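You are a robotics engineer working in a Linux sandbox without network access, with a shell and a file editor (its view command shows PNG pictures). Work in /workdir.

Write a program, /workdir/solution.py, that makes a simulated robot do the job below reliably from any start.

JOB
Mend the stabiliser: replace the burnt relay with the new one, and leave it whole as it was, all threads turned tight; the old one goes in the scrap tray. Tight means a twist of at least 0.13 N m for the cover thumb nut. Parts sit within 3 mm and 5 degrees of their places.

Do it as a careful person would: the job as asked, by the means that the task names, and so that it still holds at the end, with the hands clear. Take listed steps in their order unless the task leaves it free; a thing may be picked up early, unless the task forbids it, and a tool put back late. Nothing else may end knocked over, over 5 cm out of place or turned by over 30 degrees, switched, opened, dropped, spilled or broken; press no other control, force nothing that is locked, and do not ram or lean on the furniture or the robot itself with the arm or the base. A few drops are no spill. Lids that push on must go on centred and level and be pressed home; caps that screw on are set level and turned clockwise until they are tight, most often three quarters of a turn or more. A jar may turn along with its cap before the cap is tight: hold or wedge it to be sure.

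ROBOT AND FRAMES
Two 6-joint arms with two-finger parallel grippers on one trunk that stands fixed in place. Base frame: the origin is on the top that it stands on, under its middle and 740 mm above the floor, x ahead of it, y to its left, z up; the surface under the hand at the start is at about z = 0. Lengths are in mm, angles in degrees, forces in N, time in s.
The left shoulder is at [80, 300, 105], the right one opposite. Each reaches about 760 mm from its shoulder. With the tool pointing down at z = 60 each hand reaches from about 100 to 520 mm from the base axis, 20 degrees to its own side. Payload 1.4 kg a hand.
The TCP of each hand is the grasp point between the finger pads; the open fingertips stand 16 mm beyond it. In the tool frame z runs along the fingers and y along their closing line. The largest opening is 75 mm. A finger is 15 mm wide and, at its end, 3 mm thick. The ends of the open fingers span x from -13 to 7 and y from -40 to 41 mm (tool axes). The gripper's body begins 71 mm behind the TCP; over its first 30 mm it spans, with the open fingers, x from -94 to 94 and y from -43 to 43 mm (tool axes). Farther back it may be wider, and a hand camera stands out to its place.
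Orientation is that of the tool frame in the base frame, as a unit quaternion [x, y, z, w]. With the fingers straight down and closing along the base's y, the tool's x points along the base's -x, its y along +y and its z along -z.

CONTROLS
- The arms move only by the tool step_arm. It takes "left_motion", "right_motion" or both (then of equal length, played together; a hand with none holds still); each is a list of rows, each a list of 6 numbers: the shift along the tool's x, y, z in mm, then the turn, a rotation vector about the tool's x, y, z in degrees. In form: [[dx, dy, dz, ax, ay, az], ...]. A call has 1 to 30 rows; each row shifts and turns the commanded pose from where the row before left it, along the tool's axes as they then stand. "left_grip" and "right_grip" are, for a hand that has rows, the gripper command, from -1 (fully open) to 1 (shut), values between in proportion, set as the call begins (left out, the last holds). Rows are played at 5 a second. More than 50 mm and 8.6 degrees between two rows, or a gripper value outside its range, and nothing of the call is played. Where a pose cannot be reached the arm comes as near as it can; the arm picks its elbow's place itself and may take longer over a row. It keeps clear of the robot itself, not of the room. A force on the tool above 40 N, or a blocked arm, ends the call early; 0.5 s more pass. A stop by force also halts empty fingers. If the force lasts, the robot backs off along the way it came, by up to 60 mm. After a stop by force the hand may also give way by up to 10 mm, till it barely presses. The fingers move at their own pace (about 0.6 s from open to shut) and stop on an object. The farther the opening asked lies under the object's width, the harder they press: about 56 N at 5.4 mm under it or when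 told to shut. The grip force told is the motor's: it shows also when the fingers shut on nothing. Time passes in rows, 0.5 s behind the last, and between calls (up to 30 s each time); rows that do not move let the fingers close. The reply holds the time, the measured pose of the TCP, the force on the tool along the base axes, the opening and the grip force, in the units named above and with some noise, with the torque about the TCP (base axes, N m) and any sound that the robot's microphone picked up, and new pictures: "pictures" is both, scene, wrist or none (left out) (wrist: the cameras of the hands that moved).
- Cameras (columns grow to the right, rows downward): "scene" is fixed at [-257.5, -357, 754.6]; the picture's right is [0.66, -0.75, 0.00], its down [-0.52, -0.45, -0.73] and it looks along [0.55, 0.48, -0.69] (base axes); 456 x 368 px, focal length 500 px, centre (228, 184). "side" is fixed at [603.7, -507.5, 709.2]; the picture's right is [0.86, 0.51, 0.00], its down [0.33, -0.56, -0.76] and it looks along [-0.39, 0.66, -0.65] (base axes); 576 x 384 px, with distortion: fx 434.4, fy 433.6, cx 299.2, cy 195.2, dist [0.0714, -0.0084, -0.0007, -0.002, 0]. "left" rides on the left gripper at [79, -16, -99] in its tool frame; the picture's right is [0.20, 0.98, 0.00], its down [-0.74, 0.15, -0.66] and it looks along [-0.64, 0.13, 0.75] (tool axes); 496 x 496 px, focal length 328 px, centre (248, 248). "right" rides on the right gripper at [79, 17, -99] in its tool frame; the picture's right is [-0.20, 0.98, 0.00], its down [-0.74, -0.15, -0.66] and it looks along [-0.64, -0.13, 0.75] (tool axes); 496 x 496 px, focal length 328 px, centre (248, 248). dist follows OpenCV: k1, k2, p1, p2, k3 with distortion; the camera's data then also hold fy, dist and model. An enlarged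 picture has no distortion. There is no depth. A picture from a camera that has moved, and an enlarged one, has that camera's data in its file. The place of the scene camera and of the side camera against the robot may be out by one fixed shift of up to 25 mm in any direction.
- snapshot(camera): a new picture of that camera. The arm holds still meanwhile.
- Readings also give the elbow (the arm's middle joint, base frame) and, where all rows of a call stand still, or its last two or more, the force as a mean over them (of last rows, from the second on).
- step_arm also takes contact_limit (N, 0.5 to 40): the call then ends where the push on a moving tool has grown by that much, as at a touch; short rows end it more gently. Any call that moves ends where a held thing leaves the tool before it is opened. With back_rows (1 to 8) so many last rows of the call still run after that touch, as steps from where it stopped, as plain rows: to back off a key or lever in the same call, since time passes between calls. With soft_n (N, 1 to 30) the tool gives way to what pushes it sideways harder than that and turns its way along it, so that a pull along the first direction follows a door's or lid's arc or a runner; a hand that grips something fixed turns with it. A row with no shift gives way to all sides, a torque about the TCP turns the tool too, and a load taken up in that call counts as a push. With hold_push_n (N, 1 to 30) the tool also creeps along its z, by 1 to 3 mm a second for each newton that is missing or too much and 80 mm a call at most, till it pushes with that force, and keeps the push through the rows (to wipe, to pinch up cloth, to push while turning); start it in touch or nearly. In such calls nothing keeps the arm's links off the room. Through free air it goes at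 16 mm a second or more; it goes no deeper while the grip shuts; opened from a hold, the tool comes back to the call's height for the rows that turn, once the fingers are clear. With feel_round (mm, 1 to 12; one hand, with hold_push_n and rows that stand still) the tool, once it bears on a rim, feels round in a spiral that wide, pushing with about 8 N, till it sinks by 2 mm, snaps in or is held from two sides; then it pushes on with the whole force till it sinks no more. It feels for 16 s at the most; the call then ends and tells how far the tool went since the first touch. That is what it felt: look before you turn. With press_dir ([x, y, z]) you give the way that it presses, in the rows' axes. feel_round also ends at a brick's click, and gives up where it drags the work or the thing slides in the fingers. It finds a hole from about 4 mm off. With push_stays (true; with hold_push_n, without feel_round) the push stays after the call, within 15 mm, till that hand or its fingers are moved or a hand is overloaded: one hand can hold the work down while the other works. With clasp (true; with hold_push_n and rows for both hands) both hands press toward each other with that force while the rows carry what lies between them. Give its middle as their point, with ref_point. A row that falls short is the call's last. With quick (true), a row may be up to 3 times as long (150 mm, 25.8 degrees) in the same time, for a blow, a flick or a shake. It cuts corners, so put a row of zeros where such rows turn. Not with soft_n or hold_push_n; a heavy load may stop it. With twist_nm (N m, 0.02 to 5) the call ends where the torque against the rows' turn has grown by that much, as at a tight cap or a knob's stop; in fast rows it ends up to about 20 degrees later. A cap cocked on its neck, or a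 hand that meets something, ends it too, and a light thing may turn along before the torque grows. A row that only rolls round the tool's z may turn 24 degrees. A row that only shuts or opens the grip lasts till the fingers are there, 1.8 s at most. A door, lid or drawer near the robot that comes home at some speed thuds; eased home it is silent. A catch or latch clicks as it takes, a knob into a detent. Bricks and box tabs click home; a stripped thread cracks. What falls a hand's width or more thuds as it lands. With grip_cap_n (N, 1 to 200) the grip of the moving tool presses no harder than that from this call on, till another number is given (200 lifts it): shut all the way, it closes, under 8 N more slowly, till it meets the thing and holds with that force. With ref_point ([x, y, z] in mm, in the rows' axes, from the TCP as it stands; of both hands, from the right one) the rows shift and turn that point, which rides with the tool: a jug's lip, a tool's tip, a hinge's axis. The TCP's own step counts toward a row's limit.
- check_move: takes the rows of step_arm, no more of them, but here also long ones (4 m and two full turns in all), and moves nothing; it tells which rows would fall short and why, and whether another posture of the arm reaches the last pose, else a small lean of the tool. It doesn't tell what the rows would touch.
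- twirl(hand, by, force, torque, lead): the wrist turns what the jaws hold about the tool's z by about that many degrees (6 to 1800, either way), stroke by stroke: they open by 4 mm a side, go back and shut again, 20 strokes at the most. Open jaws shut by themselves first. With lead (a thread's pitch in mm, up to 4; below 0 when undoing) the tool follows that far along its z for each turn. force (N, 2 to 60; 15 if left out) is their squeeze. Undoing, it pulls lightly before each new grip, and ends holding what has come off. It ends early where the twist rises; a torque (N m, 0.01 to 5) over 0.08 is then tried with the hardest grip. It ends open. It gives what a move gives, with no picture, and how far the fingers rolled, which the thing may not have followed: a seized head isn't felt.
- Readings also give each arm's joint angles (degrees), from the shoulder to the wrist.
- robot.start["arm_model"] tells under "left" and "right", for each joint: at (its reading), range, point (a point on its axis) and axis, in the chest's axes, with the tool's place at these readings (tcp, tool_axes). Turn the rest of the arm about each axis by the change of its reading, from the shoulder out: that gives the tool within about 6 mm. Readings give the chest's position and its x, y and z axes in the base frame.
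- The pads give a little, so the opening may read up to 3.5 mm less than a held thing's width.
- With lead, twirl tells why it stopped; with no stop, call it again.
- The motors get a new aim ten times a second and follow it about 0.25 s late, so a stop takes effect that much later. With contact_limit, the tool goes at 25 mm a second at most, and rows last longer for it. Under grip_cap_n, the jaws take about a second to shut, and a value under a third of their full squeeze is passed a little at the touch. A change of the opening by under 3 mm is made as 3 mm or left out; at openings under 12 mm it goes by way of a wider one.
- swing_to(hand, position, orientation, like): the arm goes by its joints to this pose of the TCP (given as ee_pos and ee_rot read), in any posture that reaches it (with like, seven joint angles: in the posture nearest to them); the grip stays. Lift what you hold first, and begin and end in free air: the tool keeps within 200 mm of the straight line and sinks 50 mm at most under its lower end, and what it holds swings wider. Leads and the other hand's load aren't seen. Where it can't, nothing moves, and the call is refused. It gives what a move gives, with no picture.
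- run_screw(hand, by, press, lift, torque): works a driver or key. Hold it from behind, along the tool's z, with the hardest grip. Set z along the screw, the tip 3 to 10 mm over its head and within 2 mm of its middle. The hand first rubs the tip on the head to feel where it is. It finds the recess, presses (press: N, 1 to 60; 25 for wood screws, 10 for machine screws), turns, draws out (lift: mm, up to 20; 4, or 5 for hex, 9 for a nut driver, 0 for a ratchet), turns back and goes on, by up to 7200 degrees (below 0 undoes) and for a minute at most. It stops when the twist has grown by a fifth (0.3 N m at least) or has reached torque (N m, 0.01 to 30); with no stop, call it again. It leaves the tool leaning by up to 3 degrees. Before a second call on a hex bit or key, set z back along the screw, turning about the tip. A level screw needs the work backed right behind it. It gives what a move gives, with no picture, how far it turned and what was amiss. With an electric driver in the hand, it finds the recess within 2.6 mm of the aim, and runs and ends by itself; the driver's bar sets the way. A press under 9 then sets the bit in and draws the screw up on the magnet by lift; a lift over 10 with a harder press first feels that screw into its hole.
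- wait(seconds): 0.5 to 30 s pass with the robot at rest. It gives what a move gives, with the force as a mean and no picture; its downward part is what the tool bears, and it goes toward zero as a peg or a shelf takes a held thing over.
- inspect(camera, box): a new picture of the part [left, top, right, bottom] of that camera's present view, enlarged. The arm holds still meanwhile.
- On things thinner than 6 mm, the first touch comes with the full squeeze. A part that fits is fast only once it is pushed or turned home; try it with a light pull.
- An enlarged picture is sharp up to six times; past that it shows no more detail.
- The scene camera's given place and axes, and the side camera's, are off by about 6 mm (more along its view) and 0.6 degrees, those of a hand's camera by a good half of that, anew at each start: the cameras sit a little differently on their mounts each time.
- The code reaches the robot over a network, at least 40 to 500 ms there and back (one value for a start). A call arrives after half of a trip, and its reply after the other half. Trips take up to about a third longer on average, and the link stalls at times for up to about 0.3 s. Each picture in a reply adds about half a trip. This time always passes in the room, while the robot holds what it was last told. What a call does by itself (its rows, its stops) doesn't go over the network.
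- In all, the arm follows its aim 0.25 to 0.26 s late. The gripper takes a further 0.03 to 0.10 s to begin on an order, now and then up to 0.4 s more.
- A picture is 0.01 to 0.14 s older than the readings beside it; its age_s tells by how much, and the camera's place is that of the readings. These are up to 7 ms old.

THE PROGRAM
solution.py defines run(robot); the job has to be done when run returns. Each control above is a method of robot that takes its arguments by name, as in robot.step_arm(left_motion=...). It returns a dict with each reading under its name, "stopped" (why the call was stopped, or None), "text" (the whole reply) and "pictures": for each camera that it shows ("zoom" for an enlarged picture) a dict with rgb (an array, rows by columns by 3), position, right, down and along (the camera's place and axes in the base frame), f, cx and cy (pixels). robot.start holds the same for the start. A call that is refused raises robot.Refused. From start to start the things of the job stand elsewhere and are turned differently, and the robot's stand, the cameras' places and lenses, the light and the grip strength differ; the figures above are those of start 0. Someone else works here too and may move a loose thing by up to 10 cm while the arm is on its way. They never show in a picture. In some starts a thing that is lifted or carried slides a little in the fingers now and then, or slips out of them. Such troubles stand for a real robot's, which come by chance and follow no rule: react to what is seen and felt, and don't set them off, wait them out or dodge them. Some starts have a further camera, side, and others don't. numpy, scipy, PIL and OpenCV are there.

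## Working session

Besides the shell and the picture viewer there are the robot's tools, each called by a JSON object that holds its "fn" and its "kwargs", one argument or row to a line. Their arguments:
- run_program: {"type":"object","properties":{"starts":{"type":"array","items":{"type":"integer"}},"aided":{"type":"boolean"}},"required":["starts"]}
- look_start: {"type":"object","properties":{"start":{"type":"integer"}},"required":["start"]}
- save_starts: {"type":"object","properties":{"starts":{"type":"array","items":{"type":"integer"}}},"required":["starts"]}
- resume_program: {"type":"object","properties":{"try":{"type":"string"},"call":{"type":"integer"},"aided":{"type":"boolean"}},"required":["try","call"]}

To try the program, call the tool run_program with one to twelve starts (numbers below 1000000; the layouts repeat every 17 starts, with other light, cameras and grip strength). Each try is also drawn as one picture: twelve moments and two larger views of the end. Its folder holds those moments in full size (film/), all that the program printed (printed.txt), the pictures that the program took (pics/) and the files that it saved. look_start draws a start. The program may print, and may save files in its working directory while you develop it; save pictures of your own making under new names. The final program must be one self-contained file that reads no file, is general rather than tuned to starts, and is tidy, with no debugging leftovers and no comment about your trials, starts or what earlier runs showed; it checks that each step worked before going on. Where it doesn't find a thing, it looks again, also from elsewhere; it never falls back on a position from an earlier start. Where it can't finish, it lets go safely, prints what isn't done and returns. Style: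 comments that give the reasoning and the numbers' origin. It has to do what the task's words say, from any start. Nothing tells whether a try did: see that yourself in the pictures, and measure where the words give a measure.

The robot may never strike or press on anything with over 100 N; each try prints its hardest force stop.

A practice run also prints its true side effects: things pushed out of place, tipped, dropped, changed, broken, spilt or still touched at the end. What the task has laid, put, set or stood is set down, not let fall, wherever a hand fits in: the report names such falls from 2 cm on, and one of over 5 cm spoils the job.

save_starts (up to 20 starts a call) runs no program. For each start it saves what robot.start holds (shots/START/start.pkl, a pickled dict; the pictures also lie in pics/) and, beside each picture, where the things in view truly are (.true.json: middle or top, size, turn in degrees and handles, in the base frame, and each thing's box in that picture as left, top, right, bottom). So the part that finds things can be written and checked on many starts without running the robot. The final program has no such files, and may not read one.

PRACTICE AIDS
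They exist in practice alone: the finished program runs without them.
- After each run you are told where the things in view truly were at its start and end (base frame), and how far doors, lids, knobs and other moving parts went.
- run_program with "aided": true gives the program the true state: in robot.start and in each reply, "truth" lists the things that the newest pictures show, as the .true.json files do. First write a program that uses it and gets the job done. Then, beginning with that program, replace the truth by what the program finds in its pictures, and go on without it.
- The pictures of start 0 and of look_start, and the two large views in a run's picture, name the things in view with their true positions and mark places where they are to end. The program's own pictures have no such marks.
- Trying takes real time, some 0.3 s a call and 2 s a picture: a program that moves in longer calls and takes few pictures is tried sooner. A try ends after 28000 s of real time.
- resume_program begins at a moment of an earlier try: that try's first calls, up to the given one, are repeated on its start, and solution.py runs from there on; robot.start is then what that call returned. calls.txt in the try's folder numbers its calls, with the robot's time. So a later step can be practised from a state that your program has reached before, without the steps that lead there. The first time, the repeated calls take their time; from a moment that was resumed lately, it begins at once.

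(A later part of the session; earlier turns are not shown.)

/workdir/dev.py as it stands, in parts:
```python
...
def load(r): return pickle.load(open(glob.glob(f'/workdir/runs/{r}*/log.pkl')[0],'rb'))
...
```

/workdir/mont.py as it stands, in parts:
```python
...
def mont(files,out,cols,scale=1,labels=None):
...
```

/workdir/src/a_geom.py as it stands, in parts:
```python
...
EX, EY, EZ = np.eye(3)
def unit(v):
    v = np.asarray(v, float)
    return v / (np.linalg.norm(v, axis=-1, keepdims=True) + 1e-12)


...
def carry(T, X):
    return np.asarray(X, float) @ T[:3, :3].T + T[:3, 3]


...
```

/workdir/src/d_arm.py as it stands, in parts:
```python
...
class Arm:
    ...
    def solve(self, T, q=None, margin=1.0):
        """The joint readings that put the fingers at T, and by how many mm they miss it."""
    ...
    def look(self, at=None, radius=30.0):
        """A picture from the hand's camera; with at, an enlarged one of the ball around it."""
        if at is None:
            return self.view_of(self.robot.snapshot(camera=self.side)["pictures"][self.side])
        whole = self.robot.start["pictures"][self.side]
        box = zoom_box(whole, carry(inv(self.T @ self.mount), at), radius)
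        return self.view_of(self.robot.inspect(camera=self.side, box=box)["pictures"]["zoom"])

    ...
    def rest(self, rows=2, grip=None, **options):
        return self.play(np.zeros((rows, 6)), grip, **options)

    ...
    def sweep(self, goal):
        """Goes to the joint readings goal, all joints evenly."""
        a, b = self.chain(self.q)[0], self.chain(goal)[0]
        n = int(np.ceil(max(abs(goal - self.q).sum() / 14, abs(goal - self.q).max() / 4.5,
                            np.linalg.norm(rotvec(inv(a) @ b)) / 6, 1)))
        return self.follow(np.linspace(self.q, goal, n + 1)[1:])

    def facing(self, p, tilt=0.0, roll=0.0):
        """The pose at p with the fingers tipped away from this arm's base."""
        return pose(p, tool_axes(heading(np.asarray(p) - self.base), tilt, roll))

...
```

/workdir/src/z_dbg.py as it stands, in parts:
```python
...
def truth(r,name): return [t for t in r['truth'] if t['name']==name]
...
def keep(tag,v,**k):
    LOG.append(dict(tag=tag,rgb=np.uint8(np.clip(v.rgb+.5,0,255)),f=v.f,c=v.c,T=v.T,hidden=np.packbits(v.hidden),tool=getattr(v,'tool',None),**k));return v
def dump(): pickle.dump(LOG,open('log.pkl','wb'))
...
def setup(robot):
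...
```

```bash
cd /workdir; cat src/z_dbg.py x/common.py x/e4.py mk.sh dev.py mont.py
```

```text
import pickle
np.set_printoptions(precision=1,suppress=True,linewidth=170)
LOG=[]
def truth(r,name): return [t for t in r['truth'] if t['name']==name]
def say(a,tag=''):
    T=a.T;r=a.reply
    extra={k:v for k,v in r.items() if not(k in('text','t','truth','pictures','stopped') or k.startswith(('left_','right_','chest','left joints','right joints')))}
    print(tag,a.side[0],r['t'],T[:3,3],'z',np.round(T[:3,2]*57.3,1),'F',a.force,'Tq',r[a.side+'_wrist_torque'],'op',a.opening,a.squeeze,'q',a.q,(r['stopped'] or '')[:110],extra or '')
def keep(tag,v,**k):
    LOG.append(dict(tag=tag,rgb=np.uint8(np.clip(v.rgb+.5,0,255)),f=v.f,c=v.c,T=v.T,hidden=np.packbits(v.hidden),tool=getattr(v,'tool',None),**k));return v
def dump(): pickle.dump(LOG,open('log.pkl','wb'))
def tell(a,*names):
    r=a.robot.snapshot(camera='scene');r2=a.robot.snapshot(camera=a.side)
    seen={(t['name'],tuple(t['centre'])):t for t in r['truth']+r2['truth'] if 'centre' in t}
    print('   truth',[(k[0],k[1],t['yaw'],t['tilt']) for k,t in seen.items() if any(n in k[0] for n in names)])
def setup(robot):
    L,R=Arm(robot,'left'),Arm(robot,'right')
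    c=truth(robot.start,'voltage stabiliser')[0]['centre'];S=shift(c[0],c[1],0);sights=[]
    for a in(L,R):
        a.move(a.facing(a.base+[200,a.mirror*100,150]),tries=1)
        f=a.find_mount();print(a.side,f.quality,unscrew(a.pads@a.mount@inv(a.given_mount)))
        d=S[:3,3]-a.base;r=np.linalg.norm(d)
        a.sweep(a.solve(a.facing(a.base+[200,0,220],20))[0])
        for back,z,tilt,roll in((110,220,20,0),(110,200,15,40),(60,240,25,0),(110,200,15,-40)):
            a.sweep(a.solve(a.facing(a.base+unit(d)*(r-back)+z*EZ,tilt,roll))[0]);a.rest(1)
            v=a.look();f=fit_edges([v],closed_shape,S,seen_from(v,S,8,2.5));keep('cal',v,fit=f.T)
            if f.quality>.6:sights.append((a,v,f))
            S=calibrate(sights,S)
        a.sweep(a.solve(a.facing(a.base+[200,0,220],20))[0])
    print(unscrew(S),L.zero,R.zero,[round(s[2].quality,2) for s in sights])
    return L,R,S
def save_state(L,R,**k):
    print('STATE',repr(dict(zero=[L.zero.round(3).tolist(),R.zero.round(3).tolist()],mount=[unscrew(a.mount).round(3).tolist() for a in(L,R)],**k)))
def roll_to(a,c,r0,r1,z0,z1,closed=False,deg=8,**k):
    n=int(np.ceil(abs(r1-r0)/deg));q=a.q;P=[]
    for t in np.arange(1,n+1)/n:
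        q=a.solve(a.facing(c+(z0+t*(z1-z0))*EZ,0,r0+t*(r1-r0)),q)[0];P.append(q)
    q0=a.solve(a.facing(c+z0*EZ,0,r0),a.q)[0]
    poses=[a.chain(q)[0] for q in [q0]+P]
    if closed: poses[0]=pose(a.read[:3,3],poses[0])
    return a.play([unscrew(inv(x)@y) for x,y in zip(poses,poses[1:])],**k)
def park(a): a.sweep(a.solve(a.facing(a.base+[200,0,220],20))[0])
def undo(a,S,i,left,spot):
    c=carry(S,STUDS[i]);shape=lambda e:cover_shape(e,left)
    a.sweep(a.solve(a.facing(c+200*EZ,18))[0])
    a.move(a.facing(c+165*EZ,6),grip=32)
    for z,t in((165,6),(141,0)):
        a.move(a.facing(c+z*EZ,t),tol=.8,tries=6)
        v=a.look();f=fit_edges([v],shape,S,seen_from(v,S,2,.5));keep('n',v,fit=f.T)
        c=carry(f.T,STUDS[i]+128*EZ)-128*EZ
    say(a,'at nut')
    z=141;roll_to(a,c,0,115,z,z)
    for k in range(20):
        a.rest(2,grip=0,grip_cap_n=30)
        roll_to(a,c,115,-115,z,z+.64);z+=.64
        if k>7:
            z0=a.p[2];a.play([[0,0,-5,0,0,0]]*2);dz=a.p[2]-z0;print(k,round(z,1),round(z0,1),round(dz,1),a.force)
            if dz>3:break
            a.play([[0,0,5,0,0,0]]*2)
        a.rest(2,grip=32);
        roll_to(a,c,-115,115,z,z,True)
    a.move(shift(0,0,8)@a.T,tries=1);say(a)
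    a.sweep(a.solve(a.facing(c+200*EZ,18))[0])
    a.sweep(a.solve(a.facing(spot+200*EZ,18))[0])
    a.sweep(a.solve(a.facing(spot+50*EZ,0))[0]);a.move(a.facing(spot+30*EZ,0))
    a.move(a.facing(spot+8*EZ,0),tries=1,mm=2,contact_limit=4);say(a,'down')
    a.rest(2,grip=34);a.move(a.facing(spot+70*EZ,0),tries=1);keep('nut',a.look());tell(a,'nut')
    park(a)
def restore(robot,st):
    L,R=Arm(robot,'left'),Arm(robot,'right')
    for a,z,m in zip((L,R),st['zero'],st['mount']):a.zero=np.array(z);a.mount=screw(np.array(m))
    return L,R,screw(np.array(st['S']))
def run(robot):
  try:
    L,R,S=setup(robot)
    save_state(L,R,S=unscrew(S).round(2).tolist())
    undo(L,S,0,(0,1),np.array([270,370,0.]))
    undo(R,S,1,(1,),np.array([370,-260,0.]))
    a=R
    G=pose([0,0,155],tool_axes(90,30))
    a.sweep(a.solve(S@G@shift(0,0,-60))[0]);a.rest(1,grip=36)
    v=a.look();f=fit_edges([v],cover_shape,S,seen_from(v,S,2,.5));keep('c',v,fit=f.T);print(f.quality,unscrew(f.T))
    a.move(S@G@shift(0,0,-20));v=a.look();f=fit_edges([v],cover_shape,S,seen_from(v,S,2,.5));keep('c',v,fit=f.T);print(f.quality,unscrew(f.T))
    G=pose([0,4,146],tool_axes(90,30))
    a.move(f.T@G,tol=1);say(a,'at handle');a.rest(3,grip=0,grip_cap_n=200);say(a,'shut');T0=a.T
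    for z in(5,10,15,20,30,60,105):
        a.move(shift(0,0,z)@T0,tries=2,mm=8);say(a,z)
    tell(a,'cover');keep('c',a.look())
    q=a.q.copy();q[0]=-48;a.sweep(q);say(a)
    T=a.T;T[:3,3]=a.base+unit((T[:3,3]-a.base)*[1,1,0])*290+125*EZ
    a.move(T);say(a);tell(a,'cover')
    a.move(shift(0,0,-35)@T,tries=1,mm=3,contact_limit=6);say(a,'down')
    a.rest(3,grip=40);a.move(a.T@shift(0,0,-60),tries=1);tell(a,'cover');park(a)
    for a in(R,L):
        d=S[:3,3]-a.base;r=np.linalg.norm(d);a.rest(1,grip=75)
        for back,z,tilt,roll in((110,200,15,0),(50,180,12,0),(0,190,20,-30*a.mirror)):
            a.sweep(a.solve(a.facing(a.base+unit(d)*(r-back)+z*EZ,tilt,roll))[0]);a.rest(1)
            keep('in',a.look());keep('inz',a.look(carry(S,[-10,-40,75]),60))
        tell(a,'relay','volt')
        park(a)
  finally: dump()
#!/bin/bash
cd /workdir; cat src/[a-y]_*.py src/z_dbg.py "$@" > solution.py; python3 -m py_compile solution.py
import glob,pickle,sys
from PIL import Image
from mont import mont
exec(''.join(open(f).read() for f in sorted(glob.glob('/workdir/src/[a-y]_*.py'))))
np.set_printoptions(precision=2,suppress=True,linewidth=170)
def show(view,items,sc=1,gamma=.7):
    im=(255*(np.clip(view.rgb,0,255)/255.)**gamma).astype(np.uint8)
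    im[(view.hidden>0)&(cv2.erode(view.hidden,np.ones((3,3)))==0)]=(255,0,255)
    if sc!=1: im=cv2.resize(im,None,fx=sc,fy=sc,interpolation=cv2.INTER_CUBIC)
    for shape,T in items:
        loc=inv(view.T)@T
        f=edge_profiles(view,loc,shape(inv(loc)[:3,3]),8)
        if f is None: continue
        off,tr=edge_offsets(f[0],f[1],1.5)
        for uv,o,t in zip(f[4],off,tr):
            col=(0,255,0) if t>0 and abs(o)<1.2 else (255,0,0)
            cv2.circle(im,tuple(int(x) for x in ((uv+.5)*sc-.5)*16),14,col,-1,cv2.LINE_AA,4)
    return Image.fromarray(im)
def load(r): return pickle.load(open(glob.glob(f'/workdir/runs/{r}*/log.pkl')[0],'rb'))
def keepmask(view,T,edges):
    X = carry(T, edges[:, :3]);uv = view.pixel(X)
    along = view.pixel(X + 0.01 * edges[:, 3:6] @ T[:3, :3].T) - uv
    return (X[:, 2] > 20) & view.shows(uv) & (np.linalg.norm(along, axis=1) * X[:, 2] > 0.002 * view.f)
def refine(groups,D,sig,gates=(3,3,2,2,1.5,1.5,1.2,1.2),verbose=True):
    """groups: dicts(views=[(view,shape(eye,D))],T,cov,[T0]); D: dict of params; sig: dict of prior sigmas"""
    names=list(sig);D=dict(D);D0=dict(D);n=len(names)
    for g in groups: g.setdefault('T0',g['T'].copy())
    for gate in gates:
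        S=np.diag([1/sig[k]**2 for k in names]);b=S@np.array([D0[k]-D[k] for k in names]);back=[];rs=[]
        for g in groups:
            Js,Ks,os,ws=[],[],[],[]
            for v,shape in g['views']:
                loc=inv(v.T)@g['T'];eye=inv(loc)[:3,3];E=shape(eye,D)
                f=edge_profiles(v,loc,E,int(max(10,3*gate)))
                if f is None: continue
                keep=keepmask(v,loc,E);off,tr=edge_offsets(f[0],f[1],gate);K=np.zeros((len(off),n))
                for i,k in enumerate(names):
                    for h in(.01,-.01):
                        E2=shape(eye,{**D,k:D[k]+h})
                        if E2.shape==E.shape:
                            d=((v.pixel(carry(loc,E2[keep,:3]))-f[4])*f[5]).sum(1)/h
                            if abs(d).max()<200:K[:,i]=d;break
                Js.append(f[2]);Ks.append(K);os.append(off);ws.append(f[3]*tr/(1+(off/(.5*gate))**2)**2)
            if not Js: back.append(None);continue
            J,K,o,w=map(np.concatenate,(Js,Ks,os,ws));rs.append((w@o**2,w.sum()))
            P=np.linalg.inv(g['cov']);H=J.T@(w[:,None]*J)+P;C=J.T@(w[:,None]*K);r=J.T@(w*o)-P@unscrew(inv(g['T0'])@g['T'])
            Hi=np.linalg.inv(H);S+=K.T@(w[:,None]*K)-C.T@Hi@C;b+=K.T@(w*o)-C.T@Hi@r;back.append((Hi,C,r))
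        d=np.linalg.solve(S,b)
        for k,x in zip(names,d):D[k]+=x
        for g,bk in zip(groups,back):
            if bk:g['T']=g['T']@screw(bk[0]@(bk[2]-bk[1]@d));g['post']=bk[0]
    rs=np.array(rs).sum(0);sd=np.sqrt(np.diag(np.linalg.inv(S)))
    if verbose:print('rms',round(np.sqrt(rs[0]/rs[1]),3),' '.join(f'{k}={D[k]:.2f}({s:.2f})' for k,s in zip(names,sd)))
    return D
def asview(l):
    v=View.__new__(View);v.rgb=l['rgb'].astype(np.float32);v.h,v.w=v.rgb.shape[:2];v.f=l['f'];v.c=l['c'];v.T=l['T'].copy();v.tool=l['tool']
    v.hidden=np.unpackbits(l['hidden'])[:v.h*v.w].reshape(v.h,v.w).copy();return v
import sys
from PIL import Image, ImageDraw
def mont(files,out,cols,scale=1,labels=None):
    ims=[Image.open(f).convert('RGB') if isinstance(f,str) else f for f in files]
    ims=[i.resize((int(i.width*scale),int(i.height*scale)),Image.LANCZOS) for i in ims]
    w=max(i.width for i in ims);h=max(i.height for i in ims)
    rows=(len(ims)+cols-1)//cols
    M=Image.new('RGB',(w*cols,h*rows))
    for k,i in enumerate(ims):
        d=ImageDraw.Draw(i); d.text((3,3),labels[k] if labels else (files[k][-28:] if isinstance(files[k],str) else str(k)),fill=(255,255,0))
        M.paste(i,(k%cols*w,k//cols*h))
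    M.save(out)
if __name__=='__main__':
    mont(sys.argv[4:],sys.argv[1],int(sys.argv[2]),float(sys.argv[3]))
```

```bash
cd /workdir; cat > t9.py <<'E'
from dev import *
L=load('009')
ims=[Image.fromarray((255*(l['rgb']/255.)**.75).astype(np.uint8)) for l in L if l['tag']=='inz']
mont(ims,'v/a.png',3,1.2)
print([ (l['tag'],l['rgb'].shape) for l in L])
E
python3 t9.py; cat shots/0/pics/*scene.true.json | head -c 3000; ls shots/0/pics
```

```text
[('cal', (496, 496, 3)), ('cal', (496, 496, 3)), ('cal', (496, 496, 3)), ('cal', (496, 496, 3)), ('cal', (496, 496, 3)), ('cal', (496, 496, 3)), ('cal', (496, 496, 3)), ('cal', (496, 496, 3)), ('n', (496, 496, 3)), ('n', (496, 496, 3)), ('nut', (496, 496, 3)), ('n', (496, 496, 3)), ('n', (496, 496, 3)), ('nut', (496, 496, 3)), ('c', (496, 496, 3)), ('c', (496, 496, 3)), ('c', (496, 496, 3)), ('in', (496, 496, 3)), ('inz', (496, 496, 3)), ('in', (496, 496, 3)), ('inz', (496, 496, 3)), ('in', (496, 496, 3)), ('inz', (496, 496, 3)), ('in', (496, 496, 3)), ('inz', (496, 496, 3)), ('in', (496, 496, 3)), ('inz', (496, 496, 3)), ('in', (496, 496, 3)), ('inz', (496, 496, 3))]
{"time_s": 0.0, "things": [{"name": "stabiliser cover", "centre": [253.0, 10.0, 99.0], "size": [186.0, 122.0, 106.0], "yaw": -90.0, "tilt": 0, "foot_top_z": [46.0, 152.0], "handles": [[253.0, 10.0, 146.0]], "box": [194, 162, 317, 276]}, {"name": "new relay", "centre": [359.0, 175.0, 18.0], "size": [35.0, 35.0, 67.0], "yaw": 20.0, "tilt": 90, "foot_top_z": [0.0, 35.0], "box": [215, 157, 238, 179]}, {"name": "cover thumb nut", "centre": [289.0, -62.0, 129.0], "size": [22.0, 22.0, 13.0], "yaw": -90.0, "tilt": 0, "foot_top_z": [122.0, 135.0], "box": [293, 201, 307, 213]}, {"name": "cover thumb nut", "centre": [217.0, 82.0, 129.0], "size": [22.0, 22.0, 13.0], "yaw":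 -90.0, "tilt": 0, "foot_top_z": [122.0, 135.0], "box": [205, 184, 218, 197]}, {"name": "scrap", "top": [238.0, -220.0, 4.0], "size": [114.0, 94.0], "yaw": -90.0}, {"name": "scrap tray", "centre": [238.0, -220.0, 13.0], "size": [120.0, 100.0, 25.0], "yaw": -90.0, "tilt": 0, "foot_top_z": [0.0, 25.0], "box": [307, 276, 376, 347]}, {"name": "relay holder", "centre": [223.0, 210.0, 10.0], "size": [60.0, 60.0, 20.0], "yaw": -90.0, "tilt": 0, "foot_top_z": [0.0, 20.0], "box": [149, 184, 190, 219]}, {"name": "leaflet", "centre": [547.0, 65.0, 133.0], "size": [420.0, 193.0, 265.0], "yaw": -99.0, "tilt": 0, "foot_top_z": [0.0, 265.0], "box": [226, 13, 440, 231]}, {"name": "voltage stabiliser", "centre": [253.0, 10.0, 67.0], "size": [192.0, 128.0, 133.0], "yaw": -90.0, "tilt": 0, "foot_top_z": [0.0, 133.0], "box": [194, 189, 314, 291]}]}000_left.json
000_left.png
000_left.true.json
000_right.json
000_right.png
000_right.true.json
000_scene.json
000_scene.png
000_scene.true.json
000_side.json
000_side.png
000_side.true.json
```

View /workdir/v/a.png

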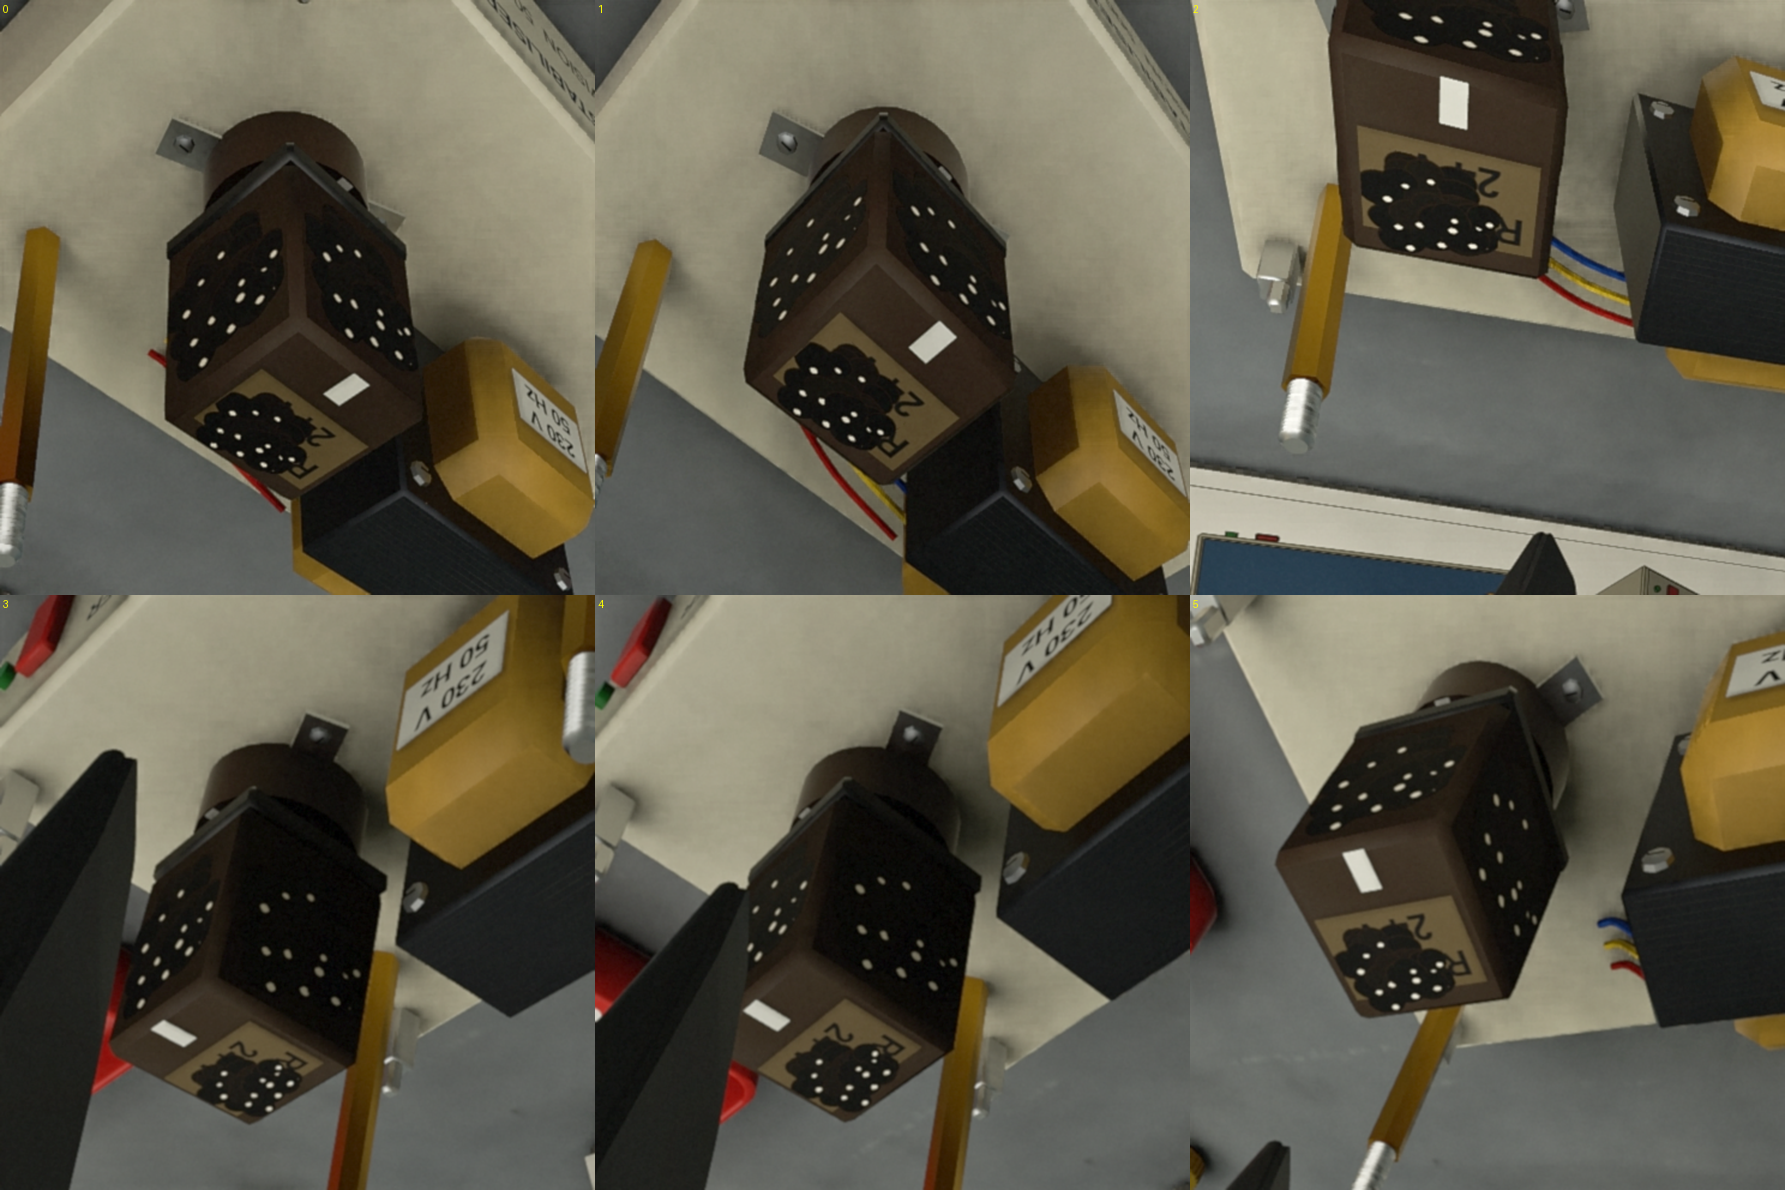

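```bash
cd /workdir; ls runs/*/pics | head -80; cat > x/e5.py <<'E'
def run(robot):
  try:
    L,R,S=setup(robot)
    t=truth(robot.start,'new relay')
    if not t:
        for cam in('side','scene','left','right'):
            t=t or truth(robot.snapshot(camera=cam),'new relay')
    t=t[0];print(t)
    c=np.array(t['centre']);a=L if c[1]>-60 else R
    d=(c-a.base)*[1,1,0];r=np.linalg.norm(d)
    for back,z,tilt,roll in((70,150,10,0),(0,130,0,60),(0,130,0,-60),(0,110,0,110),(0,110,0,-110),(60,90,10,0)):
        q,m=a.solve(a.facing(a.base+unit(d)*(r-back)+z*EZ,tilt,roll))
        if m>3:continue
        a.sweep(q);a.rest(1)
        keep('r',a.look(),truth=t);keep('rz',a.look(c,55),truth=t)
    a.sweep(a.solve(a.facing(a.base+[200,0,220],20))[0])
    a=L;c=carry(S,[-30,200,20]);d=(c-a.base)*[1,1,0];r=np.linalg.norm(d)
    for back,z,tilt,roll in((30,120,0,0),(0,110,0,60),(0,110,0,-90)):
        q,m=a.solve(a.facing(a.base+unit(d)*(r-back)+z*EZ,tilt,roll))
        if m>3:continue
        a.sweep(q);a.rest(1)
        keep('h',a.look());keep('hz',a.look(c,55))
    a=R;c=carry(S,[-15,-230,20]);d=(c-a.base)*[1,1,0];r=np.linalg.norm(d)
    for back,z,tilt,roll in((60,170,5,0),(0,160,0,60),(0,160,0,-90)):
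        q,m=a.solve(a.facing(a.base+unit(d)*(r-back)+z*EZ,tilt,roll))
        if m>3:continue
        a.sweep(q);a.rest(1)
        keep('t',a.look())
    a.sweep(a.solve(a.facing(a.base+[200,0,220],20))[0])
    c=np.array(truth(robot.snapshot(camera='scene'),'leaflet')[0]['centre'])
    a.sweep(a.solve(a.facing(a.base+unit((c-a.base)*[1,1,0])*220+300*EZ,50))[0]);a.rest(1)
    keep('l',a.look());
    for dy in(-100,100):keep('lz',a.look(c+[-40,dy,0],130))
  finally: dump()
E
./mk.sh x/e5.py
```

```text
runs/002_start13/pics:
000_left.json
000_left.png
000_right.json
000_right.png
000_scene.json
000_scene.png
000_side.json
000_side.png
001_zoom.json
001_zoom.png
002_zoom.json
002_zoom.png
003_zoom.json
003_zoom.png
004_zoom.json
004_zoom.png
005_zoom.json
005_zoom.png
006_zoom.json
006_zoom.png
007_zoom.json
007_zoom.png

runs/003_start0/pics:
000_left.json
000_left.png
000_right.json
000_right.png
000_scene.json
000_scene.png
000_side.json
000_side.png

runs/004_start0/pics:
000_left.json
000_left.png
000_right.json
000_right.png
000_scene.json
000_scene.png
000_side.json
000_side.png
006_left.json
006_left.png
009_left.json
009_left.png
014_left.json
014_left.png
015_zoom.json
015_zoom.png
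018_left.json
018_left.png
019_zoom.json
019_zoom.png
021_left.json
021_left.png
022_zoom.json
022_zoom.png
031_right.json
031_right.png
035_right.json
035_right.png
037_right.json
037_right.png
038_zoom.json
038_zoom.png
041_right.json
041_right.png
042_zoom.json
042_zoom.png
044_right.json
044_right.png
045_zoom.json
045_zoom.png

runs/005_start0/pics:
000_left.json
000_left.png
000_right.json
```

{"fn": "run_program", "kwargs": {
  "starts": [0,4,5,9,13],
  "aided": true
}}

```text
start 0: the program ran to its end; ended at 161 s after 87 calls; force stops 0; side effects: none; picture: runs/010_start0/film.png
truly, at the start (base frame, mm): stabiliser cover middle [253.0, 10.0, 99.0], turned -90.0 degrees; new relay middle [359.0, 175.0, 18.0], turned 20.0 degrees; cover thumb nut middle [289.0, -62.0, 129.0], turned -90.0 degrees; cover thumb nut middle [217.0, 82.0, 129.0], turned -90.0 degrees; scrap top [238.0, -220.0, 4.0], turned -90.0 degrees; scrap tray middle [238.0, -220.0, 13.0], turned -90.0 degrees; relay holder middle [223.0, 210.0, 10.0], turned -90.0 degrees; leaflet middle [547.0, 65.0, 133.0], turned -99.0 degrees; voltage stabiliser middle [253.0, 10.0, 67.0], turned -90.0 degrees
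truly, at the end (base frame, mm): stabiliser cover middle [253.0, 10.0, 99.0], turned -90.0 degrees; new relay middle [359.0, 175.0, 18.0], turned 20.0 degrees; cover thumb nut middle [289.0, -62.0, 129.0], turned -90.0 degrees; cover thumb nut middle [217.0, 82.0, 129.0], turned -90.0 degrees; scrap top [238.0, -220.0, 4.0], turned -90.0 degrees; relay holder middle [223.0, 210.0, 10.0], turned -90.0 degrees; voltage stabiliser middle [253.0, 10.0, 67.0], turned -90.0 degrees; scrap tray middle [238.0, -220.0, 13.0], turned -90.0 degrees; leaflet middle [547.0, 65.0, 133.0], turned -99.0 degrees
left 1.0 [ 0.9  1.1 -5.1 -0.1  0.3  0. ]
right 0.978494623655914 [-3.3  3.8  3.1  0.3  0.1 -0.2]
[248.5   8.9   0.    0.    0.   -0.7] [0.4 0.4 0.3 0.8 1.1 0.7] [-1.   0.5  0.4  1.6 -0.2 -4.3] [np.float64(0.94), np.float64(0.91), np.float64(0.88), np.float64(0.88), np.float64(0.94), np.float64(0.95), np.float64(0.96), np.float64(0.9)]
{'name': 'new relay', 'centre': [359.0, 175.0, 18.0], 'size': [35.0, 35.0, 67.0], 'yaw': 20.0, 'tilt': 90, 'foot_top_z': [0.0, 35.0]}

start 4: the program ran to its end; ended at 128 s after 87 calls; force stops 0; side effects: none; picture: runs/010_start4/film.png
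truly, at the start (base frame, mm): stabiliser cover middle [253.0, 10.0, 99.0], turned -90.0 degrees; new relay middle [314.0, 220.0, 18.0], turned 80.0 degrees; cover thumb nut middle [289.0, -62.0, 129.0], turned -90.0 degrees; cover thumb nut middle [217.0, 82.0, 129.0], turned -90.0 degrees; scrap top [238.0, -220.0, 4.0], turned -90.0 degrees; relay holder middle [223.0, 210.0, 10.0], turned -90.0 degrees; scrap tray middle [238.0, -220.0, 13.0], turned -90.0 degrees; leaflet middle [500.0, 74.0, 133.0], turned -75.0 degrees; voltage stabiliser middle [253.0, 10.0, 67.0], turned -90.0 degrees
truly, at the end (base frame, mm): stabiliser cover middle [253.0, 10.0, 99.0], turned -90.0 degrees; new relay middle [314.0, 220.0, 18.0], turned 80.0 degrees; cover thumb nut middle [289.0, -62.0, 129.0], turned -90.0 degrees; cover thumb nut middle [217.0, 82.0, 129.0], turned -90.0 degrees; scrap top [238.0, -220.0, 4.0], turned -90.0 degrees; relay holder middle [223.0, 210.0, 10.0], turned -90.0 degrees; voltage stabiliser middle [253.0, 10.0, 67.0], turned -90.0 degrees; scrap tray middle [238.0, -220.0, 13.0], turned -90.0 degrees; leaflet middle [500.0, 74.0, 133.0], turned -75.0 degrees
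left 1.0 [ 1.2 -3.6 -2.5 -0.1  0.2  0. ]
right 0.967741935483871 [ 0.   4.6 -1.4  0.   0.  -0. ]
[262.5  12.6   0.    0.    0.    0.6] [-0.8 -0.   0.4 -1.3  0.1 -0.3] [-0.3  0.1  0.3 -2.4 -0.3  0.6] [np.float64(0.94), np.float64(0.94), np.float64(0.91), np.float64(0.9), np.float64(0.96), np.float64(0.93), np.float64(0.96), np.float64(0.95)]
{'name': 'new relay', 'centre': [314.0, 220.0, 18.0], 'size': [35.0, 35.0, 67.0], 'yaw': 80.0, 'tilt': 90, 'foot_top_z': [0.0, 35.0]}

start 5: the program ran to its end; ended at 127 s after 87 calls; force stops 0; side effects: none; picture: runs/010_start5/film.png
truly, at the start (base frame, mm): stabiliser cover middle [253.0, 10.0, 99.0], turned -90.0 degrees; new relay middle [327.0, 178.0, 18.0], turned 161.0 degrees; cover thumb nut middle [289.0, -62.0, 129.0], turned -90.0 degrees; cover thumb nut middle [217.0, 82.0, 129.0], turned -90.0 degrees; scrap top [238.0, -220.0, 4.0], turned -90.0 degrees; scrap tray middle [238.0, -220.0, 13.0], turned -90.0 degrees; relay holder middle [223.0, 210.0, 10.0], turned -90.0 degrees; leaflet middle [558.0, 61.0, 133.0], turned -77.0 degrees; voltage stabiliser middle [253.0, 10.0, 67.0], turned -90.0 degrees
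truly, at the end (base frame, mm): stabiliser cover middle [253.0, 10.0, 99.0], turned -90.0 degrees; new relay middle [327.0, 178.0, 18.0], turned 161.0 degrees; cover thumb nut middle [289.0, -62.0, 129.0], turned -90.0 degrees; cover thumb nut middle [217.0, 82.0, 129.0], turned -90.0 degrees; scrap top [238.0, -220.0, 4.0], turned -90.0 degrees; relay holder middle [223.0, 210.0, 10.0], turned -90.0 degrees; voltage stabiliser middle [253.0, 10.0, 67.0], turned -90.0 degrees; scrap tray middle [238.0, -220.0, 13.0], turned -90.0 degrees; leaflet middle [558.0, 61.0, 133.0], turned -77.0 degrees
left 1.0 [-0.5 -2.1  1.1 -0.1 -0.  -0. ]
right 0.967741935483871 [ 1.9  0.8 -2.7 -0.   0.2  0.1]
[255.8  12.6   0.    0.    0.    1. ] [-0.8  1.3 -0.5  0.4  0.4 -5.9] [ 1.6  0.8 -0.9 -0.8  3.1 -1.6] [np.float64(0.95), np.float64(0.91), np.float64(0.95), np.float64(0.87), np.float64(0.93), np.float64(0.94), np.float64(0.93), np.float64(0.94)]
{'name': 'new relay', 'centre': [327.0, 178.0, 18.0], 'size': [35.0, 35.0, 67.0], 'yaw': 161.0, 'tilt': 90, 'foot_top_z': [0.0, 35.0]}

start 9: the program ran to its end; ended at 123 s after 87 calls; force stops 0; side effects: none; picture: runs/010_start9/film.png
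truly, at the start (base frame, mm): stabiliser cover middle [253.0, 10.0, 99.0], turned -90.0 degrees; new relay middle [303.0, 280.0, 18.0], turned 1.0 degrees; cover thumb nut middle [289.0, -62.0, 129.0], turned -90.0 degrees; cover thumb nut middle [217.0, 82.0, 129.0], turned -90.0 degrees; scrap top [238.0, -220.0, 4.0], turned -90.0 degrees; scrap tray middle [238.0, -220.0, 13.0], turned -90.0 degrees; relay holder middle [223.0, 210.0, 10.0], turned -90.0 degrees; voltage stabiliser middle [253.0, 10.0, 67.0], turned -90.0 degrees; leaflet middle [601.0, -28.0, 133.0], turned -97.0 degrees
truly, at the end (base frame, mm): stabiliser cover middle [253.0, 10.0, 99.0], turned -90.0 degrees; new relay middle [303.0, 280.0, 18.0], turned 1.0 degrees; cover thumb nut middle [289.0, -62.0, 129.0], turned -90.0 degrees; cover thumb nut middle [217.0, 82.0, 129.0], turned -90.0 degrees; scrap top [238.0, -220.0, 4.0], turned -90.0 degrees; relay holder middle [223.0, 210.0, 10.0], turned -90.0 degrees; voltage stabiliser middle [253.0, 10.0, 67.0], turned -90.0 degrees; scrap tray middle [238.0, -220.0, 13.0], turned -90.0 degrees; leaflet middle [601.0, -28.0, 133.0], turned -97.0 degrees
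left 1.0 [ 0.8 -5.7 -1.8 -0.5 -0.   0.2]
right 0.989247311827957 [ 5.3 -1.4 -0.3  0.3  0.  -0.1]
[257.1   5.4   0.    0.    0.   -1.5] [ 0.5 -0.1  0.5 -1.9 -0.3  2.6] [-2.1  0.4  0.4  1.8  0.9  1.9] [np.float64(0.93), np.float64(0.96), np.float64(0.93), np.float64(0.9), np.float64(0.95), np.float64(0.96), np.float64(0.97), np.float64(0.9)]
{'name': 'new relay', 'centre': [303.0, 280.0, 18.0], 'size': [35.0, 35.0, 67.0], 'yaw': 1.0, 'tilt': 90, 'foot_top_z': [0.0, 35.0]}

start 13: the program ran to its end; ended at 104 s after 81 calls; force stops 0; side effects: none; picture: runs/010_start13/film.png
truly, at the start (base frame, mm): stabiliser cover middle [203.0, 60.0, 99.0], turned -90.0 degrees; new relay middle [284.0, 257.0, 18.0], turned -14.0 degrees; cover thumb nut middle [239.0, -12.0, 129.0], turned -90.0 degrees; cover thumb nut middle [167.0, 132.0, 129.0], turned -90.0 degrees; scrap top [188.0, -170.0, 4.0], turned -90.0 degrees; relay holder middle [173.0, 260.0, 10.0], turned -90.0 degrees; leaflet middle [451.0, 164.0, 133.0], turned -91.0 degrees; voltage stabiliser middle [203.0, 60.0, 67.0], turned -90.0 degrees; scrap tray middle [188.0, -170.0, 13.0], turned -90.0 degrees
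truly, at the end (base frame, mm): stabiliser cover middle [203.0, 60.0, 99.0], turned -90.0 degrees; new relay middle [284.0, 257.0, 18.0], turned -14.0 degrees; cover thumb nut middle [239.0, -12.0, 129.0], turned -90.0 degrees; cover thumb nut middle [167.0, 132.0, 129.0], turned -90.0 degrees; scrap top [188.0, -170.0, 4.0], turned -90.0 degrees; relay holder middle [173.0, 260.0, 10.0], turned -90.0 degrees; voltage stabiliser middle [203.0, 60.0, 67.0], turned -90.0 degrees; scrap tray middle [188.0, -170.0, 13.0], turned -90.0 degrees; leaflet middle [451.0, 164.0, 133.0], turned -91.0 degrees
left 1.0 [-1.1 -2.2  0.7 -0.4 -0.3  0.2]
right 0.967741935483871 [ 1.9  3.6 -6.4  0.2 -0.2 -0.1]
[210.4  63.5   0.    0.    0.    2.9] [-3.8 -0.   0.7  1.2 -1.9  0. ] [ 1.3 -0.3  0.5 -3.8 -0.1  0.6] [np.float64(0.94), np.float64(0.91), np.float64(0.92), np.float64(0.87), np.float64(0.94), np.float64(0.92), np.float64(0.95), np.float64(0.95)]
{'name': 'new relay', 'centre': [284.0, 257.0, 18.0], 'size': [35.0, 35.0, 67.0], 'yaw': -14.0, 'tilt': 90, 'foot_top_z': [0.0, 35.0]}
```

```bash
cd /workdir; cat > t9.py <<'E'
from dev import *
g=lambda l:Image.fromarray((255*(l['rgb']/255.)**.8).astype(np.uint8))
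ims=[]
for s in (0,4,5):
    L=load(f'010_start{s}')
    ims+=[g(l) for l in L if l['tag']=='rz']
mont(ims,'v/a.png',6,.66)
L=load('010_start0')
mont([g(l) for l in L if l['tag']in('hz','t','l','lz')],'v/b.png',3,1.1)
E
python3 t9.py
```

```text
(no output)
```

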